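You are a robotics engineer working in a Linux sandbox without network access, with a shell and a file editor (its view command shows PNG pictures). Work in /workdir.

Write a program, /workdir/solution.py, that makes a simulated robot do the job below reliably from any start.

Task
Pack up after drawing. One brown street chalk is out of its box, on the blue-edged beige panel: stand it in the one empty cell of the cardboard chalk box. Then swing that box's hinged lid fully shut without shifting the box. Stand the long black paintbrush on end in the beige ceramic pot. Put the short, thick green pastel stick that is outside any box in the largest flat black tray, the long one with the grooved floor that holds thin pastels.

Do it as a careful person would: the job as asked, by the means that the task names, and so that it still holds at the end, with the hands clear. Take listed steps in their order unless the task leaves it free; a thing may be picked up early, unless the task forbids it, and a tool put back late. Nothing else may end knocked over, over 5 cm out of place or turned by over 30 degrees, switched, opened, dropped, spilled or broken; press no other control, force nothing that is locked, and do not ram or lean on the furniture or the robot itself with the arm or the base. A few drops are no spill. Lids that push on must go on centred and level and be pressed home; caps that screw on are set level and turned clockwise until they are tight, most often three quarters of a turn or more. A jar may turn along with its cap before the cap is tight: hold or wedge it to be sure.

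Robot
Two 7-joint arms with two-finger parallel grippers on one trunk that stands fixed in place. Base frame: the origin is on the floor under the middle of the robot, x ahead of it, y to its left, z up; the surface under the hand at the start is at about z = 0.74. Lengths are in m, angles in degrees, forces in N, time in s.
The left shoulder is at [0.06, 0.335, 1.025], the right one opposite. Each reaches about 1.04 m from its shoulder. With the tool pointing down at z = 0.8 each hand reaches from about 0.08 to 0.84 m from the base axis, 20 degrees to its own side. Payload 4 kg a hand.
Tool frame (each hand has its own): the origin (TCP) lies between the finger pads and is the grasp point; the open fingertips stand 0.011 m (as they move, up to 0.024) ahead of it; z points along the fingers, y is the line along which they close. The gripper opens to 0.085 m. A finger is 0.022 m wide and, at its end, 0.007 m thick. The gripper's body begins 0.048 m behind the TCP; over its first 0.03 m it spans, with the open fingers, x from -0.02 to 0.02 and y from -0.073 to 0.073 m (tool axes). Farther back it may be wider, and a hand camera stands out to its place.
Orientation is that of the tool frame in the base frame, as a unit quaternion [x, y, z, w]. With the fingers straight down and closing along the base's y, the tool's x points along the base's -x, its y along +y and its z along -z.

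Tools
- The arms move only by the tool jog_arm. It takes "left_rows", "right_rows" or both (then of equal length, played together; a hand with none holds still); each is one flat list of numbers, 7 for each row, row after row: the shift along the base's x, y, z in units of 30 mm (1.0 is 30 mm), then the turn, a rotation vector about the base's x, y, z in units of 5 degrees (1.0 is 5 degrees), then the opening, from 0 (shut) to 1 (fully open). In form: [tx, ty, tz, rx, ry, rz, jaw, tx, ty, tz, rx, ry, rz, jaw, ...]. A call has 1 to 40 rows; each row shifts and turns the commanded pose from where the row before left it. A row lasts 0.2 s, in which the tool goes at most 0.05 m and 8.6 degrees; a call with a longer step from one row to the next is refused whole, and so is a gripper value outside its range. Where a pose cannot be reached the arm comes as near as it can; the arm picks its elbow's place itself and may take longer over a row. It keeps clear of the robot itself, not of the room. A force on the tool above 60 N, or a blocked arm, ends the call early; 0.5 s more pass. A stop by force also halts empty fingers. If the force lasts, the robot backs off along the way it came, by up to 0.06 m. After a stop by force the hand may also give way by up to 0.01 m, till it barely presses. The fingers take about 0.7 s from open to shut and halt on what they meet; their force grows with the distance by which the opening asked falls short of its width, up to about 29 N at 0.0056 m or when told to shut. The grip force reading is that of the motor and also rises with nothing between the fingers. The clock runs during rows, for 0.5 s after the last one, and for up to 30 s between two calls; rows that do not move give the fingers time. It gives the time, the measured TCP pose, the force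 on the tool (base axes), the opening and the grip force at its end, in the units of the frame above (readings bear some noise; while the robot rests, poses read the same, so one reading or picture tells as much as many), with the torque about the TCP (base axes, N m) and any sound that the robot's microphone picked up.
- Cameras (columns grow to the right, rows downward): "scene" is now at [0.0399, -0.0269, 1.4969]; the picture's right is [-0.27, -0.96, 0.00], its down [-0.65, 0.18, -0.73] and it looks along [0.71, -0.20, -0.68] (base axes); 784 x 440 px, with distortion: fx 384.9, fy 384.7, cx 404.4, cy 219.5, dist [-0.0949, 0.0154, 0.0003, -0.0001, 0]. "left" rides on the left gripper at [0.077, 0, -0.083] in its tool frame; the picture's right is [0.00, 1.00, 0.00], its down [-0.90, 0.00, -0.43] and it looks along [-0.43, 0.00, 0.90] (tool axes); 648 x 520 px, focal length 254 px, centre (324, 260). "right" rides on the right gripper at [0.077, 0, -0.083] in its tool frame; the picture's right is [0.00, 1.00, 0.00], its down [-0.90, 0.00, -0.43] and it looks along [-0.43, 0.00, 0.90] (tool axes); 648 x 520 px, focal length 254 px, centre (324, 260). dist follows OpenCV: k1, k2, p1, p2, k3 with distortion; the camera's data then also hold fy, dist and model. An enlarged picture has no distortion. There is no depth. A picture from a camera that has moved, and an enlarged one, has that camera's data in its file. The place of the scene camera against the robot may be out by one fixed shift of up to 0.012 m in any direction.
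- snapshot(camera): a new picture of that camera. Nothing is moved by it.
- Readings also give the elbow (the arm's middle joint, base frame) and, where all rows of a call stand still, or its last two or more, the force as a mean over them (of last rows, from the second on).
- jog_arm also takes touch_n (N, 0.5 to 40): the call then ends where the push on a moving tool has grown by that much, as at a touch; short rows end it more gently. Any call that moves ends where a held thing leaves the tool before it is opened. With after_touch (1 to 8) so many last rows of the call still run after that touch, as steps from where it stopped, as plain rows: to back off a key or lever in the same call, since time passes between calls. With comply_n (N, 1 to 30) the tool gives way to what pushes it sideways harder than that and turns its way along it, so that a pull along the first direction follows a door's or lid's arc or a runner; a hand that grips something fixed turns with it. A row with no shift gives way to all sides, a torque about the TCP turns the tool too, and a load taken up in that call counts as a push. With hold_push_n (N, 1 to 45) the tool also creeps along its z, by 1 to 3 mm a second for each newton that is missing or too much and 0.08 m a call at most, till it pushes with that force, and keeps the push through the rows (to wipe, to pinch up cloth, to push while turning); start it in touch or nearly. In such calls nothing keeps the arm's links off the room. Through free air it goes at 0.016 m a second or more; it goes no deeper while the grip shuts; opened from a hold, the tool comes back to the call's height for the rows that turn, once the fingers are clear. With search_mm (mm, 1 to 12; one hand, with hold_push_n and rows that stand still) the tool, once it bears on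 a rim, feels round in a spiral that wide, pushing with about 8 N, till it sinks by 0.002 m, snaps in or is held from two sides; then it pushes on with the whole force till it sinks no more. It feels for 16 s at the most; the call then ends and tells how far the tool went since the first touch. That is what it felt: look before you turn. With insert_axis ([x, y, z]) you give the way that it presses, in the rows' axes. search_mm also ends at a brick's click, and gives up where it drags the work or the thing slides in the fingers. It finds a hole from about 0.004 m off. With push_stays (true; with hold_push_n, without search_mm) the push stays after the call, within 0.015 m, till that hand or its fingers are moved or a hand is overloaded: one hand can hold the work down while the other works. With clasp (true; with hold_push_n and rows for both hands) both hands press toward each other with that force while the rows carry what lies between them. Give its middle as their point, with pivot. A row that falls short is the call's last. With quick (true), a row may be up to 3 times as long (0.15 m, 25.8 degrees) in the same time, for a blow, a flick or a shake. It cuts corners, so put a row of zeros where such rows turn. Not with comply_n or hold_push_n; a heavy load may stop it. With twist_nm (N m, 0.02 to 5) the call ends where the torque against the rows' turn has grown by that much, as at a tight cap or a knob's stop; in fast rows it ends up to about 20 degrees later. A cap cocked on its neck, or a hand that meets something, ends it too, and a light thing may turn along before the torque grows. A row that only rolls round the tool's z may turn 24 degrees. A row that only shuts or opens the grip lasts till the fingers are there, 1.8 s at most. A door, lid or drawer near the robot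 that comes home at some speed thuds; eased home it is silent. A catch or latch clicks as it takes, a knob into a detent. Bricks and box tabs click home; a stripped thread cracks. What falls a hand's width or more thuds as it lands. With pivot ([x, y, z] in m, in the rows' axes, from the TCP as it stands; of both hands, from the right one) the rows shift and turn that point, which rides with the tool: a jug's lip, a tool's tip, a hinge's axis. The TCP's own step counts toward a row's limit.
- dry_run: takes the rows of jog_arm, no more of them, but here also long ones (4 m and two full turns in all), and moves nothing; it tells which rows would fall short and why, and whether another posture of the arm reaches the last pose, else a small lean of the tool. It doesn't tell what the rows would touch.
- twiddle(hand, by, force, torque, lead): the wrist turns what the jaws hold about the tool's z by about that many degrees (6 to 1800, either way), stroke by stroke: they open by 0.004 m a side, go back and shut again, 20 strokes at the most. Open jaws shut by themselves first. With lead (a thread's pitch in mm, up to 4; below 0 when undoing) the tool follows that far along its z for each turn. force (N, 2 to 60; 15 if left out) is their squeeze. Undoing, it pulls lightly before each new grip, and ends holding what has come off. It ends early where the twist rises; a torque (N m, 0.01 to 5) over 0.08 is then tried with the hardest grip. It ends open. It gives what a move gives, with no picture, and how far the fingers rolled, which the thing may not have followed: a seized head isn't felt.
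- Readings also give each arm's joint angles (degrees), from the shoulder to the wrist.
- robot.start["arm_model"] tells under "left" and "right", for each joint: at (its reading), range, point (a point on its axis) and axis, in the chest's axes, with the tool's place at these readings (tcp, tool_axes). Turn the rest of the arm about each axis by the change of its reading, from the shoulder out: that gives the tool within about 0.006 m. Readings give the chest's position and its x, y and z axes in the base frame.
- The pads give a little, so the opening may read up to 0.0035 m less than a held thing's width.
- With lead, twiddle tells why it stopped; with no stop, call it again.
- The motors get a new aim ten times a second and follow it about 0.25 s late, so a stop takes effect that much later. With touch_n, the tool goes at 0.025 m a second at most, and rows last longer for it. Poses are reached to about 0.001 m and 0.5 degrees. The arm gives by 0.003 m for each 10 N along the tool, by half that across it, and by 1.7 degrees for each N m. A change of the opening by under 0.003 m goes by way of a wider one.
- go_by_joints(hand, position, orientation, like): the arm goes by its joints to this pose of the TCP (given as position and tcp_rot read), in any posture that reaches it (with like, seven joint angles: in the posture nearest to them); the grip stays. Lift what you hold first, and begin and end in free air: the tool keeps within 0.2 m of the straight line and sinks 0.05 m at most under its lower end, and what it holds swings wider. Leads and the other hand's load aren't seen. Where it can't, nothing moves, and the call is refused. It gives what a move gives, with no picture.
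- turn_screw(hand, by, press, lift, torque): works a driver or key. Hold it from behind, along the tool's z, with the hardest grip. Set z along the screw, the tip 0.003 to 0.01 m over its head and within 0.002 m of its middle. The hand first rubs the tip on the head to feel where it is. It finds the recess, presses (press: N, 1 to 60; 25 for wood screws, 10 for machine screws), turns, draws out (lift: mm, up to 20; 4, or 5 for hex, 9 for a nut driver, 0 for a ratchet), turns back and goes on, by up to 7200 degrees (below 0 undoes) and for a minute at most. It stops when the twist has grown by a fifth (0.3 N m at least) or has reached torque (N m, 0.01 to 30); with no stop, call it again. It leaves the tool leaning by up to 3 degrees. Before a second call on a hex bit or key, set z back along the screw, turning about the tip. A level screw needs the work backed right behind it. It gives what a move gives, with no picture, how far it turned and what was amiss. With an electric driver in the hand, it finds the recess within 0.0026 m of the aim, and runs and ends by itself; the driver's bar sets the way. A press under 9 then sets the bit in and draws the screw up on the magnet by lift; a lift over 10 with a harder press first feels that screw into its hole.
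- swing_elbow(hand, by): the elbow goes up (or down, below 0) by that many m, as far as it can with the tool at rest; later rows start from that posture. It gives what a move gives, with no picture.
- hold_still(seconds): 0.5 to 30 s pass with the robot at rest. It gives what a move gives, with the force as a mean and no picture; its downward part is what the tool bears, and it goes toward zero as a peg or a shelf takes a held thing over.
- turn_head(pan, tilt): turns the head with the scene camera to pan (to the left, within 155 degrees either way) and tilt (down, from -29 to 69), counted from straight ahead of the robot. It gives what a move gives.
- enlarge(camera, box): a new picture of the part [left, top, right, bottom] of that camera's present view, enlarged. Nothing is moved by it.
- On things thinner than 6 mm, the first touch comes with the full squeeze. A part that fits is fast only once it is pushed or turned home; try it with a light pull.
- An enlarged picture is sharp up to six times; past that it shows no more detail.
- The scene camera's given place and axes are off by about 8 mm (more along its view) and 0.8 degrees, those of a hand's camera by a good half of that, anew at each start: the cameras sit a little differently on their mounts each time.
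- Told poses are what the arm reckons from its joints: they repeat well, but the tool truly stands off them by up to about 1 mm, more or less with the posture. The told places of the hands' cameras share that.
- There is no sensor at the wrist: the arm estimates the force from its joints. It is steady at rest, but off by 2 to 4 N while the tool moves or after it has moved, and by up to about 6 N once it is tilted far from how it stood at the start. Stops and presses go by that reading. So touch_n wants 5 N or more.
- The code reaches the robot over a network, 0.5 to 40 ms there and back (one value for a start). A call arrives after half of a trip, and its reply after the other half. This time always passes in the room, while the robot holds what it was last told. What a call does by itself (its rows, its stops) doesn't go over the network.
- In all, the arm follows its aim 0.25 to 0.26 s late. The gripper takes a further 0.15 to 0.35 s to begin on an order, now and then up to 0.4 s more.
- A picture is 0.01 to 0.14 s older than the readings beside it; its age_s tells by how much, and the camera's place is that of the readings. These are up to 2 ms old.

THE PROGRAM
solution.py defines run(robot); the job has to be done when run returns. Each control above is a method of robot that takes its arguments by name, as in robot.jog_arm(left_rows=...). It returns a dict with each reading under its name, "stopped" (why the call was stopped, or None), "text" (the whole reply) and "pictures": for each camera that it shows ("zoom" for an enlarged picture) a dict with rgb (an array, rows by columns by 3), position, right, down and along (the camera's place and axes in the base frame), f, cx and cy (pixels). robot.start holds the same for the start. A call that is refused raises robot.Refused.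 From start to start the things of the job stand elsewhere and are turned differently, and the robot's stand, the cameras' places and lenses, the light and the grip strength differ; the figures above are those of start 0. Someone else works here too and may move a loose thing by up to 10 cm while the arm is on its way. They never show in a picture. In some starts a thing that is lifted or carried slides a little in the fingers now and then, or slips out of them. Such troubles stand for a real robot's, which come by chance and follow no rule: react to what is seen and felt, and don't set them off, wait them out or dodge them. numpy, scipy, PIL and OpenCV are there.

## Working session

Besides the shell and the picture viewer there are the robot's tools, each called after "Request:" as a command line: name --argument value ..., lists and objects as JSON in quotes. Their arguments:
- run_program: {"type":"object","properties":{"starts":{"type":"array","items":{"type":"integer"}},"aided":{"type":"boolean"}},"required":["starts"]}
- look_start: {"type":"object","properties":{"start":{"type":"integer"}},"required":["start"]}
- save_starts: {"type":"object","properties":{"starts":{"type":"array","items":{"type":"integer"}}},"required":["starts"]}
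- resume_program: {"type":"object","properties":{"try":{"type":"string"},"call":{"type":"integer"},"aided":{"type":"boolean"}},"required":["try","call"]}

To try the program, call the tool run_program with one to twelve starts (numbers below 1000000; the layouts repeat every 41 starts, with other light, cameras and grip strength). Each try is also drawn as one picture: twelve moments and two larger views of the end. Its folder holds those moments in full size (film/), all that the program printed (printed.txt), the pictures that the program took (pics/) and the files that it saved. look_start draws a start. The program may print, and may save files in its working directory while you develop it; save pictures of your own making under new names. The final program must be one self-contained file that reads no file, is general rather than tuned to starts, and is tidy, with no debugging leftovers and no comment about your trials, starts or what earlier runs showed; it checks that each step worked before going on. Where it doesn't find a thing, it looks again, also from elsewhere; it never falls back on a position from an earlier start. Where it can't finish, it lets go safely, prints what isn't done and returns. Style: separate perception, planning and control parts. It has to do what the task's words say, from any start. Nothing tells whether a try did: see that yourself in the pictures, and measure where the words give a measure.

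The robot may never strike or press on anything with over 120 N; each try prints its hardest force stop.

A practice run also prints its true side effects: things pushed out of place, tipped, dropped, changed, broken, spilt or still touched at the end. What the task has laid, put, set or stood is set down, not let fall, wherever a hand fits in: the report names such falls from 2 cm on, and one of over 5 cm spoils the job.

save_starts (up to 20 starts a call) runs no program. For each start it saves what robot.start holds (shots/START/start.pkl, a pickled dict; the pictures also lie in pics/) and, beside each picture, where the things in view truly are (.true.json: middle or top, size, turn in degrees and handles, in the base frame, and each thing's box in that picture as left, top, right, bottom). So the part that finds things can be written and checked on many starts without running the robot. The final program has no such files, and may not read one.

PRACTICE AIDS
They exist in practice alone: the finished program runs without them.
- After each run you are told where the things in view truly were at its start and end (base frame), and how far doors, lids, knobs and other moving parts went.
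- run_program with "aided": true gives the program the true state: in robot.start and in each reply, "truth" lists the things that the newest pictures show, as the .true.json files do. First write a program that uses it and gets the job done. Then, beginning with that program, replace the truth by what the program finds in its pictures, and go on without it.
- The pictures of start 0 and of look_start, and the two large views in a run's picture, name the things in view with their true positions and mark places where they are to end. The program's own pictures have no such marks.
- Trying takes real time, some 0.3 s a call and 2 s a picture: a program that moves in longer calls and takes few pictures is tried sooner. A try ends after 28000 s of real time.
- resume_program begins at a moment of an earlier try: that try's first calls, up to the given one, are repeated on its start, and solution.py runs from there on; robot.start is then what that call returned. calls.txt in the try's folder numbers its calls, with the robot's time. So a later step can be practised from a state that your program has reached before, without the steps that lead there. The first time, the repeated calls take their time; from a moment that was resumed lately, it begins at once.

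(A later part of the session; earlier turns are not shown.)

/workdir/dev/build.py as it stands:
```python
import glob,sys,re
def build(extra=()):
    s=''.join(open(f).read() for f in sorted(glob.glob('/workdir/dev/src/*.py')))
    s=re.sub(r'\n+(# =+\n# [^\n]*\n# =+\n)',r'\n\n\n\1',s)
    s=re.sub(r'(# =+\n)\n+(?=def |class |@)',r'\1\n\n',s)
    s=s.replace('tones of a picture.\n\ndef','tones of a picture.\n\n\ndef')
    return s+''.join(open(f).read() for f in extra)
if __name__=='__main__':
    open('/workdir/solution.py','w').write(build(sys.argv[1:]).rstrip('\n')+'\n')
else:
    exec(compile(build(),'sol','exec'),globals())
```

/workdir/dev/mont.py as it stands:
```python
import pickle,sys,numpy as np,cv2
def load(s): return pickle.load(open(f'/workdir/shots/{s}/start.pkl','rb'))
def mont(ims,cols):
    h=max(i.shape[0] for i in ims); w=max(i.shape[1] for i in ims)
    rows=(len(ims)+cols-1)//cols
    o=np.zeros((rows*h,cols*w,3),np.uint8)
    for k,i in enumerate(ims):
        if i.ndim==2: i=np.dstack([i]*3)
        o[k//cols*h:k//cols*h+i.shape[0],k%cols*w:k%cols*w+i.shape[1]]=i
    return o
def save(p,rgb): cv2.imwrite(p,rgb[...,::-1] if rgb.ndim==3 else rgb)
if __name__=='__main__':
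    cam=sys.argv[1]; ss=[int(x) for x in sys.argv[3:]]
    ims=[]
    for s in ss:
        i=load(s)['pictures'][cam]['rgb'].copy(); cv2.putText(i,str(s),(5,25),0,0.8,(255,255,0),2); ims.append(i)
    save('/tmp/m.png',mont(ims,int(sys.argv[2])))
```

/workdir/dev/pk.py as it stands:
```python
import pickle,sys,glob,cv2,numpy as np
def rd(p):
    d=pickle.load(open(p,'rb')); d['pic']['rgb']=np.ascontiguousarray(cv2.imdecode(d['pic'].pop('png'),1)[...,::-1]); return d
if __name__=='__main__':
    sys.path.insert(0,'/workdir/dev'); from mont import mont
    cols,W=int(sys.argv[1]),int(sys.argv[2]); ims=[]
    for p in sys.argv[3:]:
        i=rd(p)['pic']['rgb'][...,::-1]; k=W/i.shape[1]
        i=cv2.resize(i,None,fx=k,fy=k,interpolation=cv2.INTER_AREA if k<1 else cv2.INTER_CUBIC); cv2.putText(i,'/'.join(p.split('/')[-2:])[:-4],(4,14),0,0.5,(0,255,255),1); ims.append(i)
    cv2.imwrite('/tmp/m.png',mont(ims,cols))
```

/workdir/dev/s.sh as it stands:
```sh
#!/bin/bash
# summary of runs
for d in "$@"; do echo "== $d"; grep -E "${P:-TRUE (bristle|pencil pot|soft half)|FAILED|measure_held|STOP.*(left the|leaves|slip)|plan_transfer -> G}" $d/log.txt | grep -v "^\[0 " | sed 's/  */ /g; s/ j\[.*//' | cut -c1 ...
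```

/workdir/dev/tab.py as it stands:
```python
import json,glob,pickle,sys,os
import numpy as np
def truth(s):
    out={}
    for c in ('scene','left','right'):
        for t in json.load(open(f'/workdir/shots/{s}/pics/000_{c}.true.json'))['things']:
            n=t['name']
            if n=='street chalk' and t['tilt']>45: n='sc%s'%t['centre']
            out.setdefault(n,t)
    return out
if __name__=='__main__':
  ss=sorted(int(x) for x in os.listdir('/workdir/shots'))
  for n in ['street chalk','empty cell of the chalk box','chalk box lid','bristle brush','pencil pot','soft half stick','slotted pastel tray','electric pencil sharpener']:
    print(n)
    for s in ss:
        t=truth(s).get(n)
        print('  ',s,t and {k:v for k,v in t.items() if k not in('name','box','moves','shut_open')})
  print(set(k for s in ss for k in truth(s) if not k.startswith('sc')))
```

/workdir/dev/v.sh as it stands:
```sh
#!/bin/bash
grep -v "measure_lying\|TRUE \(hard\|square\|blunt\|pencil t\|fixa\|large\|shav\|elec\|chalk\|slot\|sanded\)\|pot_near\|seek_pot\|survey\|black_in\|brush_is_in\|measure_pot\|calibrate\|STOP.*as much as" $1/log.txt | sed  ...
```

View /tmp/m.png

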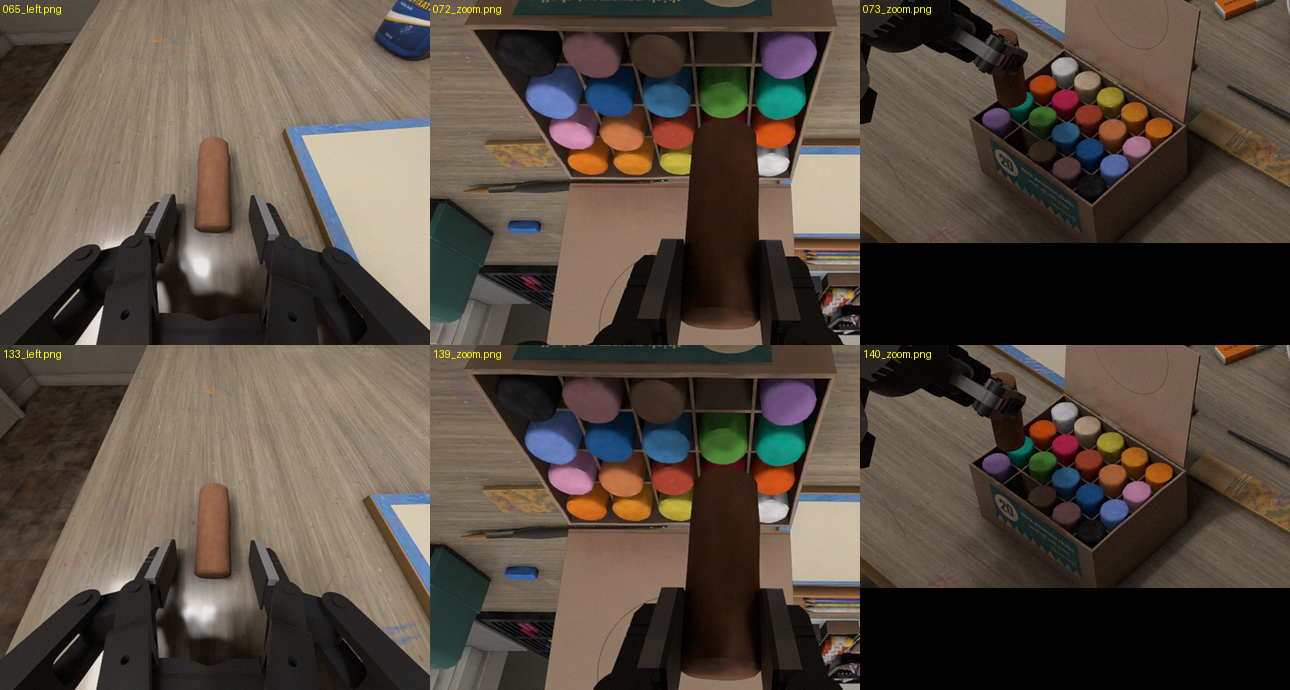

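```bash
cd /workdir/dev; cat src/21*.py; cat src/22*.py
```

```text
# ======================================================================================
# Perception: fitting outlines to pictures
# ======================================================================================

@dataclass
class Outline:
    """Points on a model's lines, with the direction along the line and across it at each.

    Across the line the picture gets brighter ("rise"), has a thin bright line ("ridge") or just changes ("step").
    If there is a `paint`, the tones before the line have to pass that test.
    """
    points: np.ndarray
    along: np.ndarray
    across: np.ndarray
    look: str
    paint: object = None

    @staticmethod
    def of_lines(lines, look, spacing=0.003):
        """From (start, end, across) straight lines."""
        parts = []
        for start, end, across in np.array(lines, float):
            count = max(round(np.linalg.norm(end - start) / spacing), 2)
            points = start + np.outer((np.arange(count) + 0.5) / count, end - start)
            parts.append(np.broadcast_arrays(points, unit(end - start), across))
        return Outline(*np.concatenate(parts, axis=1), look)

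    def carried(self, pose):
        return replace(self, points=pose.apply(self.points), along=self.along @ pose.R.T, across=self.across @ pose.R.T)


def locate(view, outline, reach):
    """Looks up to `reach` across the outline for its lines.

    Gives the pixels found, the normals there scaled to metres a pixel, and the contrast.
    """
    pixels = view.project(outline.points)
    tangent = view.project(outline.points + 1e-4 * outline.along) - pixels
    tangent /= np.linalg.norm(tangent, axis=1, keepdims=True) + 1e-12
    normal = tangent[:, ::-1] * [1, -1]
    across = view.project(outline.points + 1e-4 * outline.across) - pixels
    normal *= np.where((across * normal).sum(1) < 0, -1, 1)[:, None]
    size = np.linalg.norm(outline.points - view.camera.p, axis=1, keepdims=True) / view.focal[0]
    span = max(reach / np.median(size), 2.0)
    offsets = np.arange(-np.ceil(span) - 5, np.ceil(span) + 5.1, 0.5)
    places = pixels[:, None] + offsets[:, None] * normal[:, None]
    colours = np.mean([sample_pixels(view.rgb, places + side * tangent[:, None]) for side in (-2, -1, 0, 1, 2)], axis=0)
    profile = np.sqrt(colours + 8.0)
    if outline.look == "ridge":
        width = max(1.2 * DIVIDER_THICKNESS / np.median(size), 2.0)
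        response = -ndimage.gaussian_filter1d(profile.mean(2), width, axis=1, order=2) * width ** 2 * 2
    else:
        slope = ndimage.gaussian_filter1d(profile, 2.0, axis=1, order=1) * 5
        response = slope.mean(2) if outline.look == "rise" else np.linalg.norm(slope, axis=2) / 3 ** 0.5
    peaks = (response == ndimage.maximum_filter1d(response, 3, axis=1)) & (abs(offsets) <= span)
    if outline.paint:
        painted = outline.paint(*view.tones(colours))
        peaks &= np.roll(painted, 5, axis=1) & np.roll(painted, 9, axis=1)
    best = np.clip(np.argmax(peaks * response * (1 - 0.5 * (offsets / span) ** 2), axis=1), 1, len(offsets) - 2)
    rows = np.arange(len(best))
    before, top, after = (response[rows, best + step] for step in (-1, 0, 1))
    shift = offsets[best] + 0.25 * (before - after) / np.minimum(before - 2 * top + after, -1e-6)
    return pixels + shift[:, None] * normal, normal * size, top * peaks[rows, best] * view.shows(outline.points, 4)


def fit_outlines(model, spreads, reaches, noise=0.0003):
    """Fits the parameters of model(parameters) -> [(view, outline, seen)] from zero, each within about its spread.

    Gives the parameters and the share of the outline that is met by a line in the picture.
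    """
    spreads = np.array(spreads, float)
    scaled = np.zeros(len(spreads))
    for reach in reaches:
        found = [(locate(view, outline, reach), seen(view, outline)) for view, outline, seen in model(scaled * spreads)]
        masks = [visible & (contrast > 0.35) for (_, _, contrast), visible in found]

        def misses(values):
            parts = zip(model(values * spreads), found, masks)
            return np.concatenate([((view.project(outline.points) - pixels) * normal).sum(1)[mask]
                                   for (view, outline, _), ((pixels, normal, _), _), mask in parts])

        scale = max(reach / 4, noise)
        for _ in range(3):
            miss = misses(scaled)
            slopes = np.column_stack([(misses(scaled + step) - miss) / 0.01 for step in 0.01 * np.eye(len(scaled))])
            for _ in range(4):
                weights = 0.15 / (scale ** 2 + miss ** 2)
                change = -np.linalg.solve(slopes.T @ (slopes * weights[:, None]) + np.eye(len(scaled)),
                                          slopes.T @ (weights * miss) + scaled)
                scaled, miss = scaled + change, miss + slopes @ change
    return scaled * spreads, (abs(miss) < 2 * noise).sum() / max(sum(visible.sum() for _, visible in found), 1)


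def hidden(view, points, rods):
    """Which points lie behind one of the rods, as the camera sees them."""
    mask = np.zeros(len(points), bool)
    for rod in rods:
        start, end = points - rod.centre, view.camera.p - rod.centre
        high, rise = start @ rod.axis, (end - start) @ rod.axis
        flat, run = start - np.outer(high, rod.axis), end - start - np.outer(rise, rod.axis)
        ends = np.array([[-0.5], [0.5]]) * rod.length
        passes = np.sort((ends - high) / np.where(abs(rise) < 1e-9, 1e-9, rise), axis=0)
        nearest = np.clip(-(flat * run).sum(1) / (run * run).sum(1), *np.clip(passes, 0, 1))
        mask |= (passes[1] > 0) & (np.linalg.norm(flat + nearest[:, None] * run, axis=1) < rod.radius + 0.001)
    return mask


def rod_outline(rod, eye, paint):
    """The silhouette of a round rod as seen from a point."""
    away = eye - rod.centre
    flat = away - rod.axis * (away @ rod.axis)
    front, side = unit(flat), unit(np.cross(rod.axis, flat))
    graze = np.arccos(min(rod.radius / np.linalg.norm(flat), 1.0))
    spine, parts = rod.at(np.linspace(-0.45, 0.45, 36) * rod.length), []
    for sign in (-1, 1):
        outward = np.cos(graze) * front + sign * np.sin(graze) * side
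        parts.append(np.broadcast_arrays(spine + rod.radius * outward, rod.axis, outward))
    for sign in (-1, 1):
        face_seen = (eye - rod.at(sign * rod.length / 2)) @ rod.axis * sign > 0
        angles = np.linspace(-1, 1, 11)[:, None] + np.pi * face_seen
        outward = np.cos(angles) * front + np.sin(angles) * side
        parts.append(np.broadcast_arrays(rod.at(sign * rod.length / 2) + rod.radius * outward,
                                         np.cross(rod.axis, outward), sign * rod.axis))
    return Outline(*np.concatenate(parts, axis=1), "step", paint)


def all_seen(view, outline):
    return view.shows(outline.points, 4)


def finger_blockers(tool, opening):
    """Rods that stand for the fingers and their links where these hide something."""
    half, lead = opening / 2, fingertip_lead(opening)
    limbs = [([0, half + 0.011, lead], [0, half + 0.011, lead - 0.04], 0.0105),
             ([0, half + 0.02, lead - 0.03], [0, 0.055, -0.08], 0.019)]
    return [Rod.between(*tool.apply(np.array([start, end]) * [1, side, 1]), radius)
            for start, end, radius in limbs for side in (1, -1)]


def fit_chalk(views, chalk, spreads, reaches):
    """Fits the chalk's place and direction to its silhouettes. Gives the chalk and how well it fits."""
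    def placed(values):
        return replace(chalk, centre=chalk.centre + values[:3], axis=turn(values[3:]) @ chalk.axis)

    def model(values):
        seen = replace(placed(values), length=CHALK_LENGTH - 2 * CHALK_BEVEL, radius=CHALK_RADIUS + 0.0001)
        return [(view, rod_outline(seen, view.camera.p, chalk_brown), all_seen) for view in views]

    values, share = fit_outlines(model, spreads, reaches)
    return placed(values), share


def finger_outline():
    """The silhouette of the wide open fingertips as the hand's camera sees them, in the tool frame."""
    x, inner, outer, tip = 0.0094, FULL_OPENING / 2, FULL_OPENING / 2 + 0.0082, fingertip_lead(FULL_OPENING)
    lines = (([x, inner, tip], [x, outer, tip], [0, 0, 1]),
             ([x - 0.001, inner, tip], [0.002 - x, inner, tip], [0, 0, 1]),
             ([-x, inner, tip - 0.003], [-x, inner, tip - 0.032], [-1, 0, 0]),
             ([x, outer, tip], [x, outer, tip - 0.009], [0, 1, 0]))
    return Outline.of_lines([np.array(line) * [1, side, 1] for side in (1, -1) for line in lines], "rise", 0.001)


def fit_camera_to_fingers(view, tool):
    """The view with the hand's camera where the wide open fingertips show it to be, and how well they fit."""
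    fingers = finger_outline().carried(tool)
    light = cv2.GaussianBlur(np.log(view.rgb.mean(2, dtype=np.float32) + 10), (0, 0), 1.2)
    ticks = np.linspace(-0.018, 0.018, 37)

    def fitted(depth):
        shifts = np.array(list(itertools.product(ticks, ticks, [depth])))[:, None] @ view.camera.R.T
        outside, inside = (view.sample(fingers.points + side * fingers.across - shifts, light)
                           for side in (0.0015, -0.0015))
        weaker_finger = np.clip(outside - inside, -0.7, 0.7).reshape(len(shifts), 2, -1).mean(2).min(1)
        rough = replace(view, camera=view.camera.moved(shifts[weaker_finger.argmax(), 0]))
        values, share = fit_outlines(lambda values: [(rough.nudged(values), fingers, all_seen)],
                                     HAND_CAMERA_SPREAD, (0.002, 0.0015, 0.001))
        return rough.nudged(values), share

    return max(map(fitted, np.linspace(-0.03, 0.03, 31)), key=lambda fit: fit[1])


# ======================================================================================
# Perception: the chalk box
# ======================================================================================

def edge_field(image):
    """Edge strength up to 1 at each pixel, as a complex number whose angle is twice the edge's normal."""
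    soft = cv2.GaussianBlur(np.sqrt(image + 8), (0, 0), 0.7)
    slope = cv2.Sobel(soft, cv2.CV_32F, 1, 0) + 1j * cv2.Sobel(soft, cv2.CV_32F, 0, 1)
    field = (slope ** 2).mean(2)
    return field / (abs(field) + 4.0)


def ring_response(field, radius, square_heading=None):
    """How well the edges round each pixel form a circle of this radius in pixels; 1 at best.

    With a square's heading, only those arcs count that such a square's sides can't be taken for.
    """
    ticks = np.arange(-int(radius) - 3, int(radius) + 4)
    offset = ticks + 1j * ticks[:, None]
    weight = np.exp(-(abs(offset) - radius) ** 2 / 1.5)
    if square_heading is not None:
        weight *= np.sin(2 * (np.angle(offset) - np.radians(square_heading))) ** 4
    kernel = weight / weight.sum() * np.exp(2j * np.angle(offset))
    return sum(cv2.filter2D(np.float32(part(field)), -1, np.float32(part(kernel))) for part in (np.real, np.imag))


def find_open_box(view, grid):
    """The box whose cells best cover round chalk tops, or None. Its hinge is taken to face away from the robot."""
    discs = np.clip(ring_response(edge_field(view.flat(grid, CHALK_TOP_Z)), CHALK_RADIUS / grid.cell), 0, 0.45)
    discs = cv2.GaussianBlur(cv2.dilate(discs, grid.disc(0.002)), (0, 0), 0.001 / grid.cell)
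    pad = int(BOX_WIDTH / grid.cell)
    padded = np.pad(discs, pad)
    cells = np.array([[*Box.cell_xy(*cell), 0] for cell in Box.cells()])
    best = (0.0, None)
    for heading in np.arange(0, 180, 2.0):
        R = turn(UP * heading)
        offsets = pad + np.rint(cells @ R.T / grid.cell).astype(int)
        score = sum(padded[row:, column:][:grid.shape[0], :grid.shape[1]] for column, row, _ in offsets) / len(cells)
        row, column = np.unravel_index(score.argmax(), score.shape)
        if score[row, column] > best[0]:
            best = score[row, column], Pose(grid.point(column, row, 0.0), R)
    score, pose = best
    if score < 0.2:
        return None
    return Box(pose).backing(pose.p)


def box_outlines():
    """The inner edge of the box's rim, and the top of its dividers."""
    x, y = BOX_WIDTH / 2 - BOX_WALL, BOX_DEPTH / 2 - BOX_WALL
    rim = [line for side in (-1, 1) for line in (
        ([-x, side * y, BOX_RIM_Z], [x, side * y, BOX_RIM_Z], [0, side, 0]),
        ([side * x, -y, BOX_RIM_Z], [side * x, y, BOX_RIM_Z], [side, 0, 0]))]
    xs, ys = Box.cell_xy(np.arange(1, BOX_COLUMNS) - 0.5, np.arange(1, BOX_ROWS) - 0.5)
    dividers = ([([at, -y, DIVIDER_Z], [at, y, DIVIDER_Z], [1, 0, 0]) for at in xs]
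                + [([-x, at, DIVIDER_Z], [x, at, DIVIDER_Z], [0, 1, 0]) for at in ys])
    return Outline.of_lines(rim, "rise"), Outline.of_lines(dividers, "ridge", 0.002)


def seen_over_rim(view, box, points):
    rays = view.camera.p - points
    at_rim = box.pose.inverse().apply(points + rays * (BOX_RIM_Z - points[:, 2:]) / rays[:, 2:])
    return (abs(at_rim[:, :2]) < np.array([BOX_WIDTH, BOX_DEPTH]) / 2 - BOX_WALL - 0.002).all(1) & view.shows(points, 4)


def fit_box(view, box, camera_spread, box_spread=(0.02, 0.02, 5.0), blockers=()):
    """Fits both the camera and the box to the rim and the dividers. Gives the view, the box and how well they fit."""
    rim, dividers = box_outlines()

    def placed(values):
        return view.nudged(values), replace(box, pose=box.pose @ Pose(np.r_[values[6:8], 0], turn(UP * values[8])))

    def model(values):
        moved, shifted = placed(values)
        return [(moved, rim.carried(shifted.pose),
                 lambda _, line: moved.shows(line.points, 4) & ~hidden(moved, line.points, blockers)),
                (moved, dividers.carried(shifted.pose),
                 lambda _, line: seen_over_rim(moved, shifted, line.points)
                 & ~hidden(moved, line.points, [*blockers, *shifted.chalks()]))]

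    values, share = fit_outlines(model, [*camera_spread, *box_spread], (0.005, 0.003, 0.002, 0.0012, 0.001))
    return *placed(values), share


def measure_box(view, box, camera_spread, blockers=()):
    """Fits the box from where it was, or else from where its chalks show. Gives (view, box), or None."""
    fit = fit_box(view, box, camera_spread, blockers=blockers)
    rough = find_open_box(view, Grid.around(box.middle, 0.18, 0.0012)) if fit[2] < 0.8 else None
    if rough:
        second = fit_box(view, replace(box, pose=rough.backing(box.back).pose), camera_spread, blockers=blockers)
        fit = max(fit, second, key=lambda item: item[2])
    return fit[:2] if fit[2] > 0.6 else None


def empty_cells(views, box):
    """The cells of the box in which the views show no round top of a chalk."""
    grid = Grid.around(box.middle, 0.11, 0.0008)
    radius = (CHALK_RADIUS - CHALK_BEVEL / 2) / grid.cell
    fields = (edge_field(3 * view.flat(grid, CHALK_TOP_Z)) for view in views)
    rings = np.mean([cv2.dilate(ring_response(field, radius, heading_of(box.back)), grid.disc(0.002))
                     for field in fields], axis=0)
    return [cell for cell in Box.cells() if rings[grid.index(box.pose.apply([*Box.cell_xy(*cell), 0]))] < 0.28]


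def measure_lid(view, box, angles):
    """The one of these angles at which the lid's three free edges best meet edges in the picture, and how well."""
    field, blur = edge_field(view.rgb.astype(np.float32)), 0.001 / view.pixel_size(box.middle)
    field = cv2.GaussianBlur(np.dstack([field.real, field.imag]).astype(np.float32), (0, 0), blur)
    steps, half, length = np.linspace(0.1, 0.9, 30), BOX_WIDTH / 2 - 0.001, LID_LENGTH - 0.001
    score = 0.0
    for along, radius in ((-half, steps * length), (half, steps * length), ((2 * steps - 1) * half, length)):
        pixels = view.project(box.lid_point(along, radius, angles[:, None], 0.001))
        direction = np.exp(2j * np.angle((pixels[:, -1] - pixels[:, 0]) @ [1, 1j]))
        score = score - np.real(sample_pixels(field, pixels).mean(1) @ [1, 1j] / direction) / 3
    return float(angles[score.argmax()]), float(score.max())
```

```bash
cd /workdir/dev; cat src/20*.py; cat src/23*.py; cat pt.py; cat /workdir/runs/066_start423/pics/072_zoom.json
```

```text
# ======================================================================================
# Perception: pictures
# ======================================================================================

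# How far a camera may be from its told pose: shifts and turns in its own axes.
SCENE_CAMERA_SPREAD = [0.007, 0.007, 0.01, 0.6, 0.6, 0.6]
HAND_CAMERA_SPREAD = [0.003, 0.003, 0.005, 0.3, 0.3, 0.3]


@dataclass
class View:
    """A picture with its camera, whose x is the picture's right, y its down and z the line of sight."""
    rgb: np.ndarray
    camera: Pose
    focal: np.ndarray
    centre: np.ndarray
    radial: tuple = (0.0, 0.0)
    desk: np.ndarray = None     # the bare desk's colour in this camera

    @staticmethod
    def of(picture):
        camera = Pose.of(picture["position"], [picture["right"], picture["down"], picture["along"]])
        return View(np.asarray(picture["rgb"]), camera, np.array([picture["f"], picture.get("fy", picture["f"])]),
                    np.array([picture["cx"], picture["cy"]]), tuple(picture.get("dist", (0.0, 0.0))[:2]))

    def nudged(self, values):
        """The view with its camera shifted by three values and turned by three more, in its own axes."""
        return replace(self, camera=self.camera @ Pose(values[:3], turn(values[3:6])))

    def project(self, points):
        """Pixel (column, row) of each point; far outside the picture for what the lens can't see."""
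        local = (np.asarray(points) - self.camera.p) @ self.camera.R
        flat = local[..., :2] / np.maximum(local[..., 2:], 1e-6)
        square = np.minimum((flat ** 2).sum(-1, keepdims=True), 4.0)
        return self.centre - 0.5 + self.focal * flat * (1 + self.radial[0] * square + self.radial[1] * square ** 2)

    def shows(self, points, border=1.0):
        pixels = self.project(points)
        return ((pixels > border) & (pixels < np.array(self.rgb.shape[1::-1]) - 1 - border)).all(-1)

    def sample(self, points, image=None):
        return sample_pixels(self.rgb if image is None else image, self.project(points))

    def tones(self, colours):
        """Lightness, redness and blueness of colours, as logarithms against those of the desk."""
        red, green, blue = np.moveaxis(np.log((colours + 3.0) / (self.desk + 3.0)), -1, 0)
        return (red + green + blue) / 3, red - green, blue - green

    def pixel_size(self, point):
        return np.linalg.norm(point - self.camera.p) / self.focal[0]

    def flat(self, grid, z):
        """The colours of the picture, laid flat on a grid at a height; black where the picture ends."""
        points = grid.points(z)
        blur = max(grid.cell / self.pixel_size(points.mean((0, 1))) / 2.5, 0.5)
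        colours = self.sample(points, cv2.GaussianBlur(self.rgb.astype(np.float32), (0, 0), blur))
        return colours * self.shows(points)[..., None]

    def painted(self, grid, z, paint):
        return paint(*self.tones(self.flat(grid, z)))


def sample_pixels(image, pixels):
    """The image's values at an array of rows by columns of (column, row) places."""
    return cv2.remap(image, np.clip(pixels, -1e4, 1e4).astype(np.float32), None, cv2.INTER_LINEAR,
                     borderMode=cv2.BORDER_REPLICATE)


def desk_colour(view, points):
    """The usual colour at points that mostly lie on the bare desk; dark things in front of it are left out."""
    colours = view.sample(points[None, view.shows(points)])[0].astype(float)
    light = colours.mean(1)
    return np.median(colours[light > 0.55 * np.percentile(light, 80)], axis=0)


# Paints: tests on the tones of a picture.

def desk_wood(light, red, blue):
    return (abs(red) < 0.07) & (abs(blue) < 0.09) & (light > -0.55) & (light < 0.3)


def plain_ground(light, red, blue):
    """The desk or the panel, also in shadow or glare."""
    return (abs(red) < 0.16) & (blue > -0.2) & (blue < 0.1 + np.maximum(light, 0) / 2) & (light > -0.8)


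def chalk_brown(light, red, blue):
    return (red > 0.16) & (red < 0.8) & (blue < 0.03) & (blue > -0.9 * red - 0.04) & (light < 0.3)


def pastel_green(light, red, blue):
    return (red < -0.35) & (blue < -0.1) & (light > -1.8)


def pot_beige(light, red, blue):
    return (red > -0.07) & (red < 0.2) & (blue > -0.4) & (blue < 0.07) & (light > -1.6)


def sharpener_teal(light, red, blue):
    return (red < -0.35) & (blue > -0.03) & (blue < 0.3) & (light > -1.8)


def brush_black(light, red, blue):
    return (light < -0.4) & (blue > 0.0) & (red < 0.05)


def vivid(light, red, blue):
    return (np.hypot(red, blue) > 0.45) & (light > -1.2)


def tray_black(light, red, blue):
    return (light < -0.6) & (abs(red + 0.1) < 0.2) & (abs(blue - 0.15) < 0.25)


# ======================================================================================
# Perception: things that lie flat
# ======================================================================================

def peaks(score, grid, spacing, least):
    """The (row, column) of the score's highest peaks above `least`, best first and `spacing` apart."""
    score = score.astype(np.float32)
    while score.max() > least:
        row, column = np.unravel_index(score.argmax(), score.shape)
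        yield row, column
        cv2.circle(score, (int(column), int(row)), round(spacing / grid.cell), float(least), -1)


def match_stencil(layers, grid, headings):
    """How well a stencil fits at each cell of the grid, and at which of the headings.

    Each layer is a flat image with its strips (weight, start, end, inner, outer): a strip runs from start to end
    along the stencil, from inner to outer on both sides of it, and adds the image's mean there times its weight.
    The layers' scores are multiplied, so all of them have to fit.
    """
    reach = max(np.hypot(max(-start, end), outer) for _, strips in layers for _, start, end, _, outer in strips)
    ticks = np.arange(-int(reach / grid.cell) - 1, int(reach / grid.cell) + 2) * grid.cell

    def within(values, low, high):
        return np.clip(np.minimum(values - low, high - values) / grid.cell + 0.5, 0, 1)

    best, best_heading = np.full(grid.shape, -np.inf), np.zeros(grid.shape)
    for heading in headings:
        cos, sin, _ = level(heading)
        along, across = cos * ticks + sin * ticks[:, None], abs(cos * ticks[:, None] - sin * ticks)
        score = 1.0
        for image, strips in layers:
            shapes = [(weight, within(along, start, end) * within(across, inner or -1.0, outer))
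                      for weight, start, end, inner, outer in strips]
            kernel = sum(weight * shape / shape.sum() for weight, shape in shapes).astype(np.float32)
            response = cv2.filter2D(image.astype(np.float32), -1, kernel, borderType=cv2.BORDER_CONSTANT)
            score = score * np.maximum(response, 0)
        best_heading[score > best] = heading
        best = np.maximum(best, score)
    return best, best_heading


def patch_layers(body, clear, length, width, gap):
    """A stencil for a patch of `body` that has `clear` beside it and beyond its ends."""
    end, side, border = length / 2, width / 2, gap + 0.007
    return [(body, [(1.0, -end, end, 0, side)]),
            (clear, [(1.0, -end, end, side + gap, side + border)]),
            (clear, [(0.5, end + gap, end + border, 0, side), (0.5, -end - border, -end - gap, 0, side)])]


def chalk_layers(view, grid, floor):
    tones = view.tones(view.flat(grid, floor + CHALK_RADIUS))
    brown = chalk_brown(*tones)
    return patch_layers(brown, ~brown * (0.6 + 0.4 * plain_ground(*tones)), CHALK_LENGTH, 2 * CHALK_RADIUS, 0.003)


def stick_layers(view, grid, floor):
    """Where the stick's outline at its top overlaps that at its foot, there is its footprint."""
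    green = np.logical_and(*(view.painted(grid, floor + share * STICK_RADIUS, pastel_green) for share in (0.2, 1.8)))
    return patch_layers(green, ~green, STICK_LENGTH, 2 * STICK_RADIUS, 0.001)


def brush_layers(view, grid, floor):
    """The handle is a thin dark line on plain ground, with tan bristles a little beyond its thick end."""
    colours = view.flat(grid, floor + BRUSH_RADIUS - 0.001)
    light, red, blue = view.tones(colours)
    ground = view.tones(cv2.morphologyEx(colours, cv2.MORPH_CLOSE, grid.disc(0.011)))
    tan = np.clip((red - blue) / 0.6, 0, 1)
    dark = np.clip((ground[0] - light) / 0.5, 0, 1) * plain_ground(*ground) * (1 - tan)
    thin_end = [(1.0, -0.108, -0.03, 0, 0.002), (-1.0, -0.108, -0.03, 0.009, 0.015), (-0.3, -0.125, -0.11, 0, 0.002)]
    thick_part = [(1.0, -0.03, 0.05, 0, 0.004), (-1.0, -0.03, 0.05, 0.012, 0.018)]
    bristles = [(1.0, 0.081, 0.106, 0, 0.002), (-0.4, 0.081, 0.106, 0.006, 0.01), (-0.6, 0.055, 0.079, 0, 0.002)]
    return [(dark, thin_end), (dark, thick_part), (tan, bristles)]


@dataclass
class Kind:
    """A kind of rod, and how it looks when it lies flat."""
    name: str
    length: float
    radius: float
    layers: object
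    least_score: float

    @property
    def heading_step(self):
        return min(np.degrees(0.012 / self.length), 10)

    def lying(self, place, heading, floor):
        return Rod(np.r_[place[:2], floor + self.radius], level(heading), self.length, self.radius)


CHALK = Kind("chalk", CHALK_LENGTH, CHALK_RADIUS, chalk_layers, 0.4)
BRUSH = Kind("brush", BRUSH_LENGTH, BRUSH_RADIUS, brush_layers, 0.2)
STICK = Kind("stick", STICK_LENGTH, STICK_RADIUS, stick_layers, 0.4)


def lying_candidates(view, kind, grid, floor, allowed=True):
    """Rough guesses at a rod of this kind that lies on allowed cells of the grid, the likeliest first."""
    score, headings = match_stencil(kind.layers(view, grid, floor)[:2], grid, np.arange(0, 180, kind.heading_step))
    return [kind.lying(grid.point(column, row, floor), headings[row, column], floor)
            for row, column in itertools.islice(peaks(score * allowed, grid, kind.length / 2, kind.least_score / 2), 4)]


def measure_lying(view, kind, guess, within=np.inf):
    """The rod near a rough guess, or None if the picture shows no such thing there."""
    floor = guess.foot_z
    grid = Grid.around(guess.centre, 0.8 * kind.length + 0.02, 0.0004 + kind.length / 300)
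    headings = heading_of(guess.axis) + np.linspace(-1, 1, 11) * kind.heading_step
    if kind is BRUSH:
        headings = np.r_[headings, headings + 180]
    score, headings = match_stencil(kind.layers(view, grid, floor), grid, headings)
    near = np.linalg.norm(grid.points(guess.centre[2]) - guess.centre, axis=-1) < within
    for row, column in peaks(score * near, grid, kind.length, kind.least_score):
        return kind.lying(grid.point(column, row, floor), headings[row, column], floor)
    return None


def brush_end_shows(view, brush):
    """Whether the handle or the bristles are seen where they should be; the hand may hide the rest."""
    ends = (replace(BRUSH, layers=lambda *place, end=end: [brush_layers(*place)[end]], least_score=0.35)
            for end in (0, -1))
    return any(measure_lying(view, end, brush, 0.012) for end in ends)


def measure_held_brush(view, tool, held):
    """The brush in the tool's frame, turned between the pads as its tapered end shows; None if that isn't seen.

    The right turn has upright edges along both sides of the handle, and none near its line past the end.
    """
    millimetre = 0.001 / view.pixel_size(tool.apply(held.at(BRUSH_FOOT)))
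    image = np.sqrt(view.rgb + np.float32(8))
    sharp, soft = (cv2.GaussianBlur(image, (0, 0), blur * millimetre) for blur in (0.3, 1.2))
    across, down = ((np.gradient(sharp - soft, axis=axis) ** 2).mean(2) * millimetre ** 2 for axis in (1, 0))
    upright = across / (across + 2 * down + 0.2 ** 2)
    nearby = cv2.blur(upright, (round(7 * millimetre), 1))
    pivot = held.at(-held.centre[0] / held.axis[0])
    turns = [turn([0, pitch, yaw]) for pitch in np.arange(-30, 30, 0.4) for yaw in np.arange(-2, 2, 0.1)]
    palm_row = view.project(tool.apply(PALM_EDGE))[1]

    def mean_along(image, start, end, side):
        stations = np.arange(start, end, 0.002)
        line = held.at(BRUSH_FOOT + stations) + np.outer(side * (0.0011 + 0.037 * stations), [0, 1, 0])
        pixels = view.project(tool.apply((line - pivot) @ np.transpose(turns, (0, 2, 1)) + pivot))
        return np.where(pixels[..., 1] < palm_row, sample_pixels(image, pixels), 0.25).mean(1)

    ending = mean_along(nearby, 0, 0.016, 0) - mean_along(nearby, -0.016, -0.001, 0)
    sides = (mean_along(upright, 0, 0.06, 1) + mean_along(upright, 0, 0.06, -1)) / 2
    R = turns[(ending + sides).argmax()]
    return held.carried(Pose(pivot - R @ pivot, R)) if (ending + sides).max() > 1.0 else None


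def measure_chalk(view, guess):
    """Fits the lying chalk's silhouette from close by; its size in the picture tells what it lies on."""
    seen, share = fit_chalk([view], guess, [0.01] * 3 + [0.01, 0.01, 6], (0.005, 0.003, 0.002, 0.0012, 0.001))
    if share < 0.5:
        return None
    return CHALK.lying(seen.centre, heading_of(seen.axis), min((DESK_Z, PANEL_Z), key=lambda z: abs(seen.foot_z - z)))


import sys,glob,time; sys.path.insert(0,'/workdir/dev')
import build as B; build=B; globals().update({k:v for k,v in vars(build).items() if not k.startswith('__')})
from pk import rd; from mont import mont,save
np.set_printoptions(suppress=True,precision=4,linewidth=200)
def tbox(d):
    e=d['T']['empty cell of the chalk box']; b=Box(Pose(np.zeros(3),turn(UP*e['yaw'])),d['T']['chalk box lid']['now'],(1,0))
    c=np.array(e['top']); nom=np.array([0.6412,0.1780,0])+np.round(d['sh']/0.0177)*0.01768*[1,1,0]
    if np.linalg.norm((c-nom)[:2])<0.0012: c=nom
    b.pose.p=(c-b.cell_point(0))*[1,1,0]; return b
def tool(d,side): return Pose(np.array(d['state'][side+'_position']),Rotation.from_quat(d['state'][side+'_tcp_rot']).as_matrix())
def dots(im,pix,col,k=1,r=1.2):
    for u,v in pix:
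        if abs(u)<5000 and abs(v)<5000: cv2.circle(im,(int(round(((u+.5)*k-.5)*16)),int(round(((v+.5)*k-.5)*16))),int(r*16),col,-1,cv2.LINE_AA,4)
def big(v,k): return cv2.resize(v.rgb,None,fx=k,fy=k,interpolation=cv2.INTER_CUBIC)
def files(pat): return sorted(glob.glob('/workdir/runs/'+pat+'.pkl'))
from tab import truth
from mont import load
def shot(s,cam='scene'):
    st=load(s); T=truth(s); sh=np.array(T['chalk box lid']['pivot'])-[0.691,0.0865,0.816]; sh[2]=0
    return dict(pic=st['pictures'][cam],T=T,now=T,sh=sh,state=st)
def trod(d,name):
    n,L,r={'chalk':('street chalk',CHALK_LENGTH,CHALK_RADIUS),'brush':('bristle brush',.22,.006),'stick':('soft half stick',.038,.007)}[name]
    t=d['T'][n]; c=np.array(t['centre']); c[2]=t['foot_top_z'][0]+r
    return Rod(c,level(t['yaw']),L,r)
def short(f): return f.split('runs/')[1][:-4].replace('start','s')
PD=DESK_GRID.points(DESK_Z)[::5,::5].reshape(-1,3)
def off_box(view,box,grid,z):
    pts=np.vstack([box.corners(0.004),box.corners(0.004)*[1,1,0]+UP*DESK_Z,box.lid_point(np.array([-.078,.078]),LID_LENGTH,box.lid_angle)])
    hull=cv2.convexHull(view.project(pts).astype(np.float32)); m=np.ones(view.rgb.shape[:2],np.uint8); cv2.fillConvexPoly(m,np.rint(hull).astype(np.int32),0)
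    return view.sample(grid.points(z),m)>0
def err(r,t,per=180):
    if r is None: return 'NONE'
    e=(r.centre-t.centre)*1000; return f"{e@t.axis:5.1f} {e@np.cross(t.axis,UP):5.1f} {wrapped(heading_of(r.axis)-heading_of(t.axis),per):5.1f}"
def rundir(f): return f.split('runs/')[1].split('/')[0]
_dc={}
def prep(f):
    """view with desk colour and finger calibration from the run's other pictures"""
    d=rd(f); v=View.of(d['pic']); cam='left' if '_left' in f else 'right' if '_right' in f else 'scene'; k=(rundir(f),cam)
    if k not in _dc:
        d0=rd(files(k[0]+f'/0[0-2]_start_{cam}')[0] if cam!='scene' else files(k[0]+'/04_sur*')[0]); v0=View.of(d0['pic']); fix=Pose(np.zeros(3),np.eye(3))
        if cam=='scene': desk=desk_colour(v0,PD)
        else:
            desk=desk_colour(v0,(Grid.over(.45,.75,-.15,.15,.01).points(.74)+d0['sh']*[1,1,0]).reshape(-1,3))
            w,share=fit_camera_to_fingers(v0,tool(d0,cam))
            if cam=='left':
                d1=rd(files(k[0]+'/10_rod*')[0]); v0=View.of(d1['pic']); w,share=fit_camera_to_fingers(v0,tool(d1,cam))
            fix=v0.camera.inverse()@w.camera; print(k,'share',round(share,2),(fix.p*1000).round(1))
        _dc[k]=desk,fix
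    v.desk=_dc[k][0]; v.camera=v.camera@_dc[k][1]; return d,v
_fx={}
def reg(f):
    d,v=prep(f); k=rundir(f)
    if k not in _fx:
        d0,v0=prep(files(k+'/04_sur*')[0]); b=find_open_box(v0,Grid.around([0.65,0.13],0.2,0.002)); v2,b2,sh=fit_box(v0,b,SCENE_CAMERA_SPREAD)
        _fx[k]=v0.camera.inverse()@tbox(d0).pose@b2.pose.inverse()@v2.camera
    return d,replace(v,camera=v.camera@_fx[k])
def seen(f):
    d=rd(f); v=View.of(d['pic']); side='left' if '_left' in f else 'right' if '_right' in f else None
    if side and int(rundir(f)[:3])>=21:
        d0=rd(files(rundir(f)+'/0[0-2]_start_'+side)[0]); v.camera=tool(d,side)@tool(d0,side).inverse()@View.of(d0['pic']).camera
    if d.get('fix'): v=replace(v,camera=v.camera@Pose(*d['fix']),desk=d['desk'])
    return d,v
def chains(s=0):
    st=load(s); chest=Pose(np.array(st['chest position']),np.array(st['chest axes']).T)
    return [Chain(st['arm_model'][h],chest) for h in('left','right')]
{"position": [0.5563, 0.1927, 0.9499], "right": [0.7104, 0.7038, 0.0067], "down": [0.3441, -0.3557, 0.8689], "along": [0.6139, -0.615, -0.4948], "f": 557.6, "cx": 445.8, "cy": 296.2, "age_s": 0.071}
```

```bash
cd /workdir/runs; for d in */; do if [ -f $d/log.txt ]; then n=${d:0:3}; if [ $((10#$n)) -ge 30 ]; then s=$(grep -B1 "chalk_at_box" $d/log.txt | grep fit_chalk | sed 's/.*), \([0-9.]*\)).*/\1/' | tr '\n' ' '); [ -n "$s" ] && echo -n "${d%/}: $s| "; fi; fi; done; echo; grep -l "isn't seen clearly" */printed.txt; cd ../dev; python3 build.py spy.py
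```

```text
039_start201: 0.521 0.569 0.606 | 039_start202: 0.628 0.633 | 039_start203: 0.590 0.590 | 039_start204: 0.535 0.580 | 039_start205: 0.577 0.590 | 039_start206: 0.612 0.628 | 039_start207: 0.620 0.612 | 039_start208: 0.617 0.622 | 039_start209: 0.564 0.596 | 039_start210: 0.589 0.596 | 039_start211: 0.541 0.606 | 039_start40: 0.607 0.590 | 042_start212: 0.564 0.606 | 042_start213: 0.564 0.569 | 042_start214: 0.596 0.633 | 042_start215: 0.649 0.633 | 042_start216: 0.569 0.633 | 042_start217: 0.569 0.622 | 042_start218: 0.608 0.628 | 042_start219: 0.548 0.628 | 042_start220: 0.617 0.644 | 042_start221: 0.617 0.612 | 042_start222: 0.596 0.633 | 042_start223: 0.585 0.649 | 044_start224: 0.574 0.633 | 044_start225: 0.606 0.580 | 044_start226: 0.580 0.622 | 044_start227: 0.564 0.596 | 044_start228: 0.612 0.585 | 044_start229: 0.612 0.606 | 044_start230: 0.644 0.574 | 044_start231: 0.622 0.612 | 044_start232: 0.590 0.606 | 044_start233: 0.585 0.644 | 044_start234: 0.612 0.590 | 044_start235: 0.574 0.644 | 048_start317: 0.580 0.612 | 
066_start423/printed.txt
```

Request:
run_program --starts '[423]' --aided true

```text
start 423: the program ran to its end; ended at 417 s after 199 calls; force stops 0; side effects: none; picture: runs/067_start423/film.png
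truly, at the start (base frame, m): street chalk middle [0.969, 0.141, 0.761], turned -135.0 degrees; empty cell of the chalk box top [0.641, 0.107, 0.743], turned -135.0 degrees; chalk box lid middle [0.7, 0.008, 0.875], turned to 101.0 degrees (shut 0.0, open 112.0); bristle brush middle [0.679, -0.17, 0.746], turned -132.0 degrees; pencil pot middle [0.934, -0.306, 0.788], turned -85.0 degrees; soft half stick middle [0.414, -0.134, 0.747], turned -151.0 degrees; slotted pastel tray top [0.938, -0.612, 0.752], turned -135.0 degrees; electric pencil sharpener middle [0.601, -0.368, 0.801], turned -135.0 degrees; shavings tray middle [0.592, -0.359, 0.765], turned -135.0 degrees
truly, at the end (base frame, m): street chalk middle [0.641, 0.107, 0.778], turned -87.0 degrees; empty cell of the chalk box top [0.641, 0.107, 0.743], turned -135.0 degrees; chalk box lid middle [0.649, 0.058, 0.816], turned to -0.0 degrees (shut 0.0, open 112.0); bristle brush middle [0.963, -0.305, 0.853], turned 4.0 degrees; pencil pot middle [0.934, -0.306, 0.788], turned -85.0 degrees; soft half stick middle [0.821, -0.498, 0.759], turned 0.0 degrees; slotted pastel tray top [0.938, -0.612, 0.752], turned -136.0 degrees
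truly, parts that move: chalk box lid turns from 0 (shut) to 112 (open) degrees: 101 at the start, -0 to 101.1 on the way, -0 at the end; fixative spray trigger turns from 0 (shut) to 20 (open) degrees: -0 at the start, -0 to -0 on the way, -0 at the end
stand the brush in the pot: the brush is no longer where it was seen
robot time 416.4 calls 199 pictures 68
```

```bash
cd /workdir/runs; ../dev/v.sh 067_start423 | sed -n 1,60p; ls 067_start423/*.pkl | head -40
```

```text
[0 c0 p0] TRUE street chalk [0.969, 0.141, 0.761] -135.0 0 
[0 c0 p0] TRUE empty cell of the chalk box [0.641, 0.107, 0.743] -135.0 
[0 c0 p0] TRUE bristle brush [0.679, -0.17, 0.746] -132.0 0 
[0 c0 p0] TRUE pencil pot [0.934, -0.306, 0.788] -85.0 0 
[0 c0 p0] TRUE soft half stick [0.414, -0.134, 0.747] -151.0 0 
[17 c7 p7] fit_box -> (V, Box([0.6627 0.0518] h-45.57 lid100.0 None), 0.964) 
[17 c7 p7] seek_box -> Box([0.6627 0.0518] h-45.57 lid100.0 None) 
[17 c9 p9] seek_rod -> Rod([0.9774 0.1436 0.7615] h46.7 t0.0) 
[29 c13 p10] fit_camera_to_fingers -> (V, 0.992) 
[44 c18 p11] fit_box -> (V, Box([0.6574 0.0494] h-45.10 lid100.0 None), 0.672) 
[44 c18 p11] fit_box -> (V, Box([0.6504 0.0564] h-45.12 lid100.0 None), 0.940) 
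[44 c19 p12] fit_box -> (V, Box([0.6587 0.0515] h-45.37 lid100.0 None), 0.978) 
[44 c19 p12] empty_cells -> ((1, 0)) 
[44 c19 p12] inspect_box -> None 
[44 c19 p12] plan_transfer -> None 
[44 c19 p12] plan_transfer -> Grasp(270,28,True,0.000)
[63 c24 p13] fit_chalk -> (Rod([0.9694 0.1408 0.7606] h45.0 t0.0), 0.947) 
[63 c24 p13] look_at_rod -> Rod([0.9694 0.1408 0.7615] h45.0 t0.0) 
[66 c27 p14] fit_chalk -> (Rod([0.9694 0.1407 0.7606] h44.9 t0.0), 0.968) 
[66 c27 p14] look_at_rod -> Rod([0.9694 0.1407 0.7615] h44.9 t0.0) 
[69 c28 p14] guarded False miss [0.4 0.7 2.9] at [0.9686 0.1426 0.7709] w 0.0853
[70 c30 p15] straddle -> True 
[74 c32 p15] pick_up -> None 
[77 c34 p15] guarded False miss [ 0.7 0.1 -1. ] at [0.8796 0.2414 0.766 ] w 0.0707
[80 c35 p15] guarded True miss [ 0.3 -0.1 9.8] at [0.8792 0.2412 0.7608] w 0.0707
[80 c35 p15] lower -> None 
[83 c37 p15] set_down -> Rod([0.8799 0.2401 0.7498] h38.4 t0.0) 
[84 c39 p15] TRUE street chalk [0.88, 0.241, 0.752] -141.0 0 tool[-42.3 -0.6 23.7] dip28.2 w0.0837
[84 c39 p16] fit_chalk -> (Rod([0.8802 0.2399 0.7519] h38.8 t0.0), 0.957) 
[84 c39 p16] look_at_rod -> Rod([0.8802 0.2399 0.7525] h38.8 t0.0) 
[84 c39 p16] plan_transfer -> Grasp(0,35.0,True,-0.027)
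[101 c45 p17] fit_chalk -> (Rod([0.8795 0.2412 0.7525] h39.3 t0.0), 0.723) 
[101 c45 p17] look_at_rod -> Rod([0.8795 0.2412 0.7525] h39.3 t0.0) 
[104 c48 p18] fit_chalk -> (Rod([0.88 0.2411 0.7513] h39.3 t0.0), 0.713) 
[104 c48 p18] look_at_rod -> Rod([0.88 0.2411 0.7525] h39.3 t0.0) 
[107 c49 p18] guarded False miss [-0.4 0.1 -0.3] at [0.8517 0.2184 0.764 ] w 0.0515
[108 c51 p19] straddle -> True 
[111 c53 p19] pick_up -> None 
[118 c56 p19] TRUE street chalk [0.642, 0.107, 0.892] -128.0 90 tool[10.9 0.2 35.3] dip54.7 w0.0251
[118 c56 p20] fit_box -> (V, Box([0.6501 0.0567] h-45.11 lid100.0 (1, 0)), 0.936) 
[118 c57 p21] fit_box -> (V, Box([0.6497 0.0556] h-45.08 lid100.0 (1, 0)), 0.988) 
[118 c57 p21] fit_chalk -> (Rod([0.6417 0.1071 0.8933] h3.7 t87.7), 0.463) 
[118 c57 p21] chalk_at_box -> Rod([0.0103 0.0001 0.0341] h3.5 t56.2) 
[121 c58 p21] guarded False miss [-0.6 0.4 -0.2] at [0.6338 0.1158 0.8942] w 0.0251
[122 c60 p21] TRUE street chalk [0.641, 0.108, 0.859] -26.0 88 tool[11. 0.4 35.5] dip56.4 w0.0251
[122 c60 p22] fit_box -> (V, Box([0.6498 0.0565] h-45.21 lid100.0 (1, 0)), 0.930) 
[122 c61 p23] fit_box -> (V, Box([0.6501 0.0563] h-45.10 lid100.0 (1, 0)), 0.987) 
[122 c61 p23] fit_chalk -> (Rod([0.6406 0.1078 0.8609] h17.6 t89.6), 0.559) 
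[122 c61 p23] chalk_at_box -> Rod([ 0.0101 -0.0001 0.0338] h3.2 t56.5) 
[126 c63 p23] guarded False miss [ 0.1 -0.2 -0.4] at [0.635 0.1149 0.8756] w 0.0251
[130 c65 p23] guarded False miss [ 0.1 -0.3 -0.3] at [0.6346 0.1156 0.8627] w 0.0251
[134 c66 p23] guarded True miss [-0.5 -0.2 11.2] at [0.6341 0.1154 0.8333] w 0.0251
[134 c66 p23] insert_chalk -> True 
[138 c68 p23] stand_chalk -> None cpu15
[148 c71 p23] TRUE street chalk [0.641, 0.107, 0.778] -83.0 90 
[148 c72 p25] fit_box -> (V, Box([0.6498 0.0564] h-45.27 lid100.0 (1, 0)), 0.926) 
[148 c72 p25] measure_lid -> (99.000, 0.383) 
[148 c72 p25] empty_cells -> () 
[148 c72 p25] box_is_full -> True 
[164 c76 p25] guarded False miss [-1.1 0.4 -0.7] at [ 0.7183 -0.0218 0.9296] w 0.0
067_start423/00_start_scene.pkl
067_start423/01_start_right.pkl
067_start423/02_start_left.pkl
067_start423/03_start_scene.pkl
067_start423/04_survey_scene.pkl
067_start423/05_seek_box_scene.pkl
067_start423/06_seek_box_sceneZ.pkl
067_start423/07_seek_rod_scene.pkl
067_start423/08_seek_rod_sceneZ.pkl
067_start423/09_calibrate_left.pkl
067_start423/10_inspect_box_leftZ.pkl
067_start423/11_inspect_box_sceneZ.pkl
067_start423/12_look_at_rod_left.pkl
067_start423/13_look_at_rod_left.pkl
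067_start423/14_straddle_left.pkl
067_start423/15_look_at_rod_left.pkl
067_start423/16_look_at_rod_left.pkl
067_start423/17_look_at_rod_left.pkl
067_start423/18_straddle_left.pkl
067_start423/19_chalk_at_box_leftZ.pkl
067_start423/20_chalk_at_box_sceneZ.pkl
067_start423/21_chalk_at_box_leftZ.pkl
067_start423/22_chalk_at_box_sceneZ.pkl
067_start423/23_survey_scene.pkl
067_start423/24_box_is_full_sceneZ.pkl
067_start423/25_survey_scene.pkl
067_start423/26_lid_is_shut_sceneZ.pkl
067_start423/27_seek_pot_scene.pkl
067_start423/28_pot_near_sceneZ.pkl
067_start423/29_seek_rod_scene.pkl
067_start423/30_seek_rod_sceneZ.pkl
067_start423/31_calibrate_right.pkl
067_start423/32_pot_near_rightZ.pkl
067_start423/33_pot_near_sceneZ.pkl
067_start423/34_look_at_rod_right.pkl
067_start423/35_look_at_rod_right.pkl
067_start423/36_survey_scene.pkl
067_start423/37_brush_is_in_pot_sceneZ.pkl
067_start423/38_seek_pot_scene.pkl
067_start423/39_pot_near_sceneZ.pkl
```

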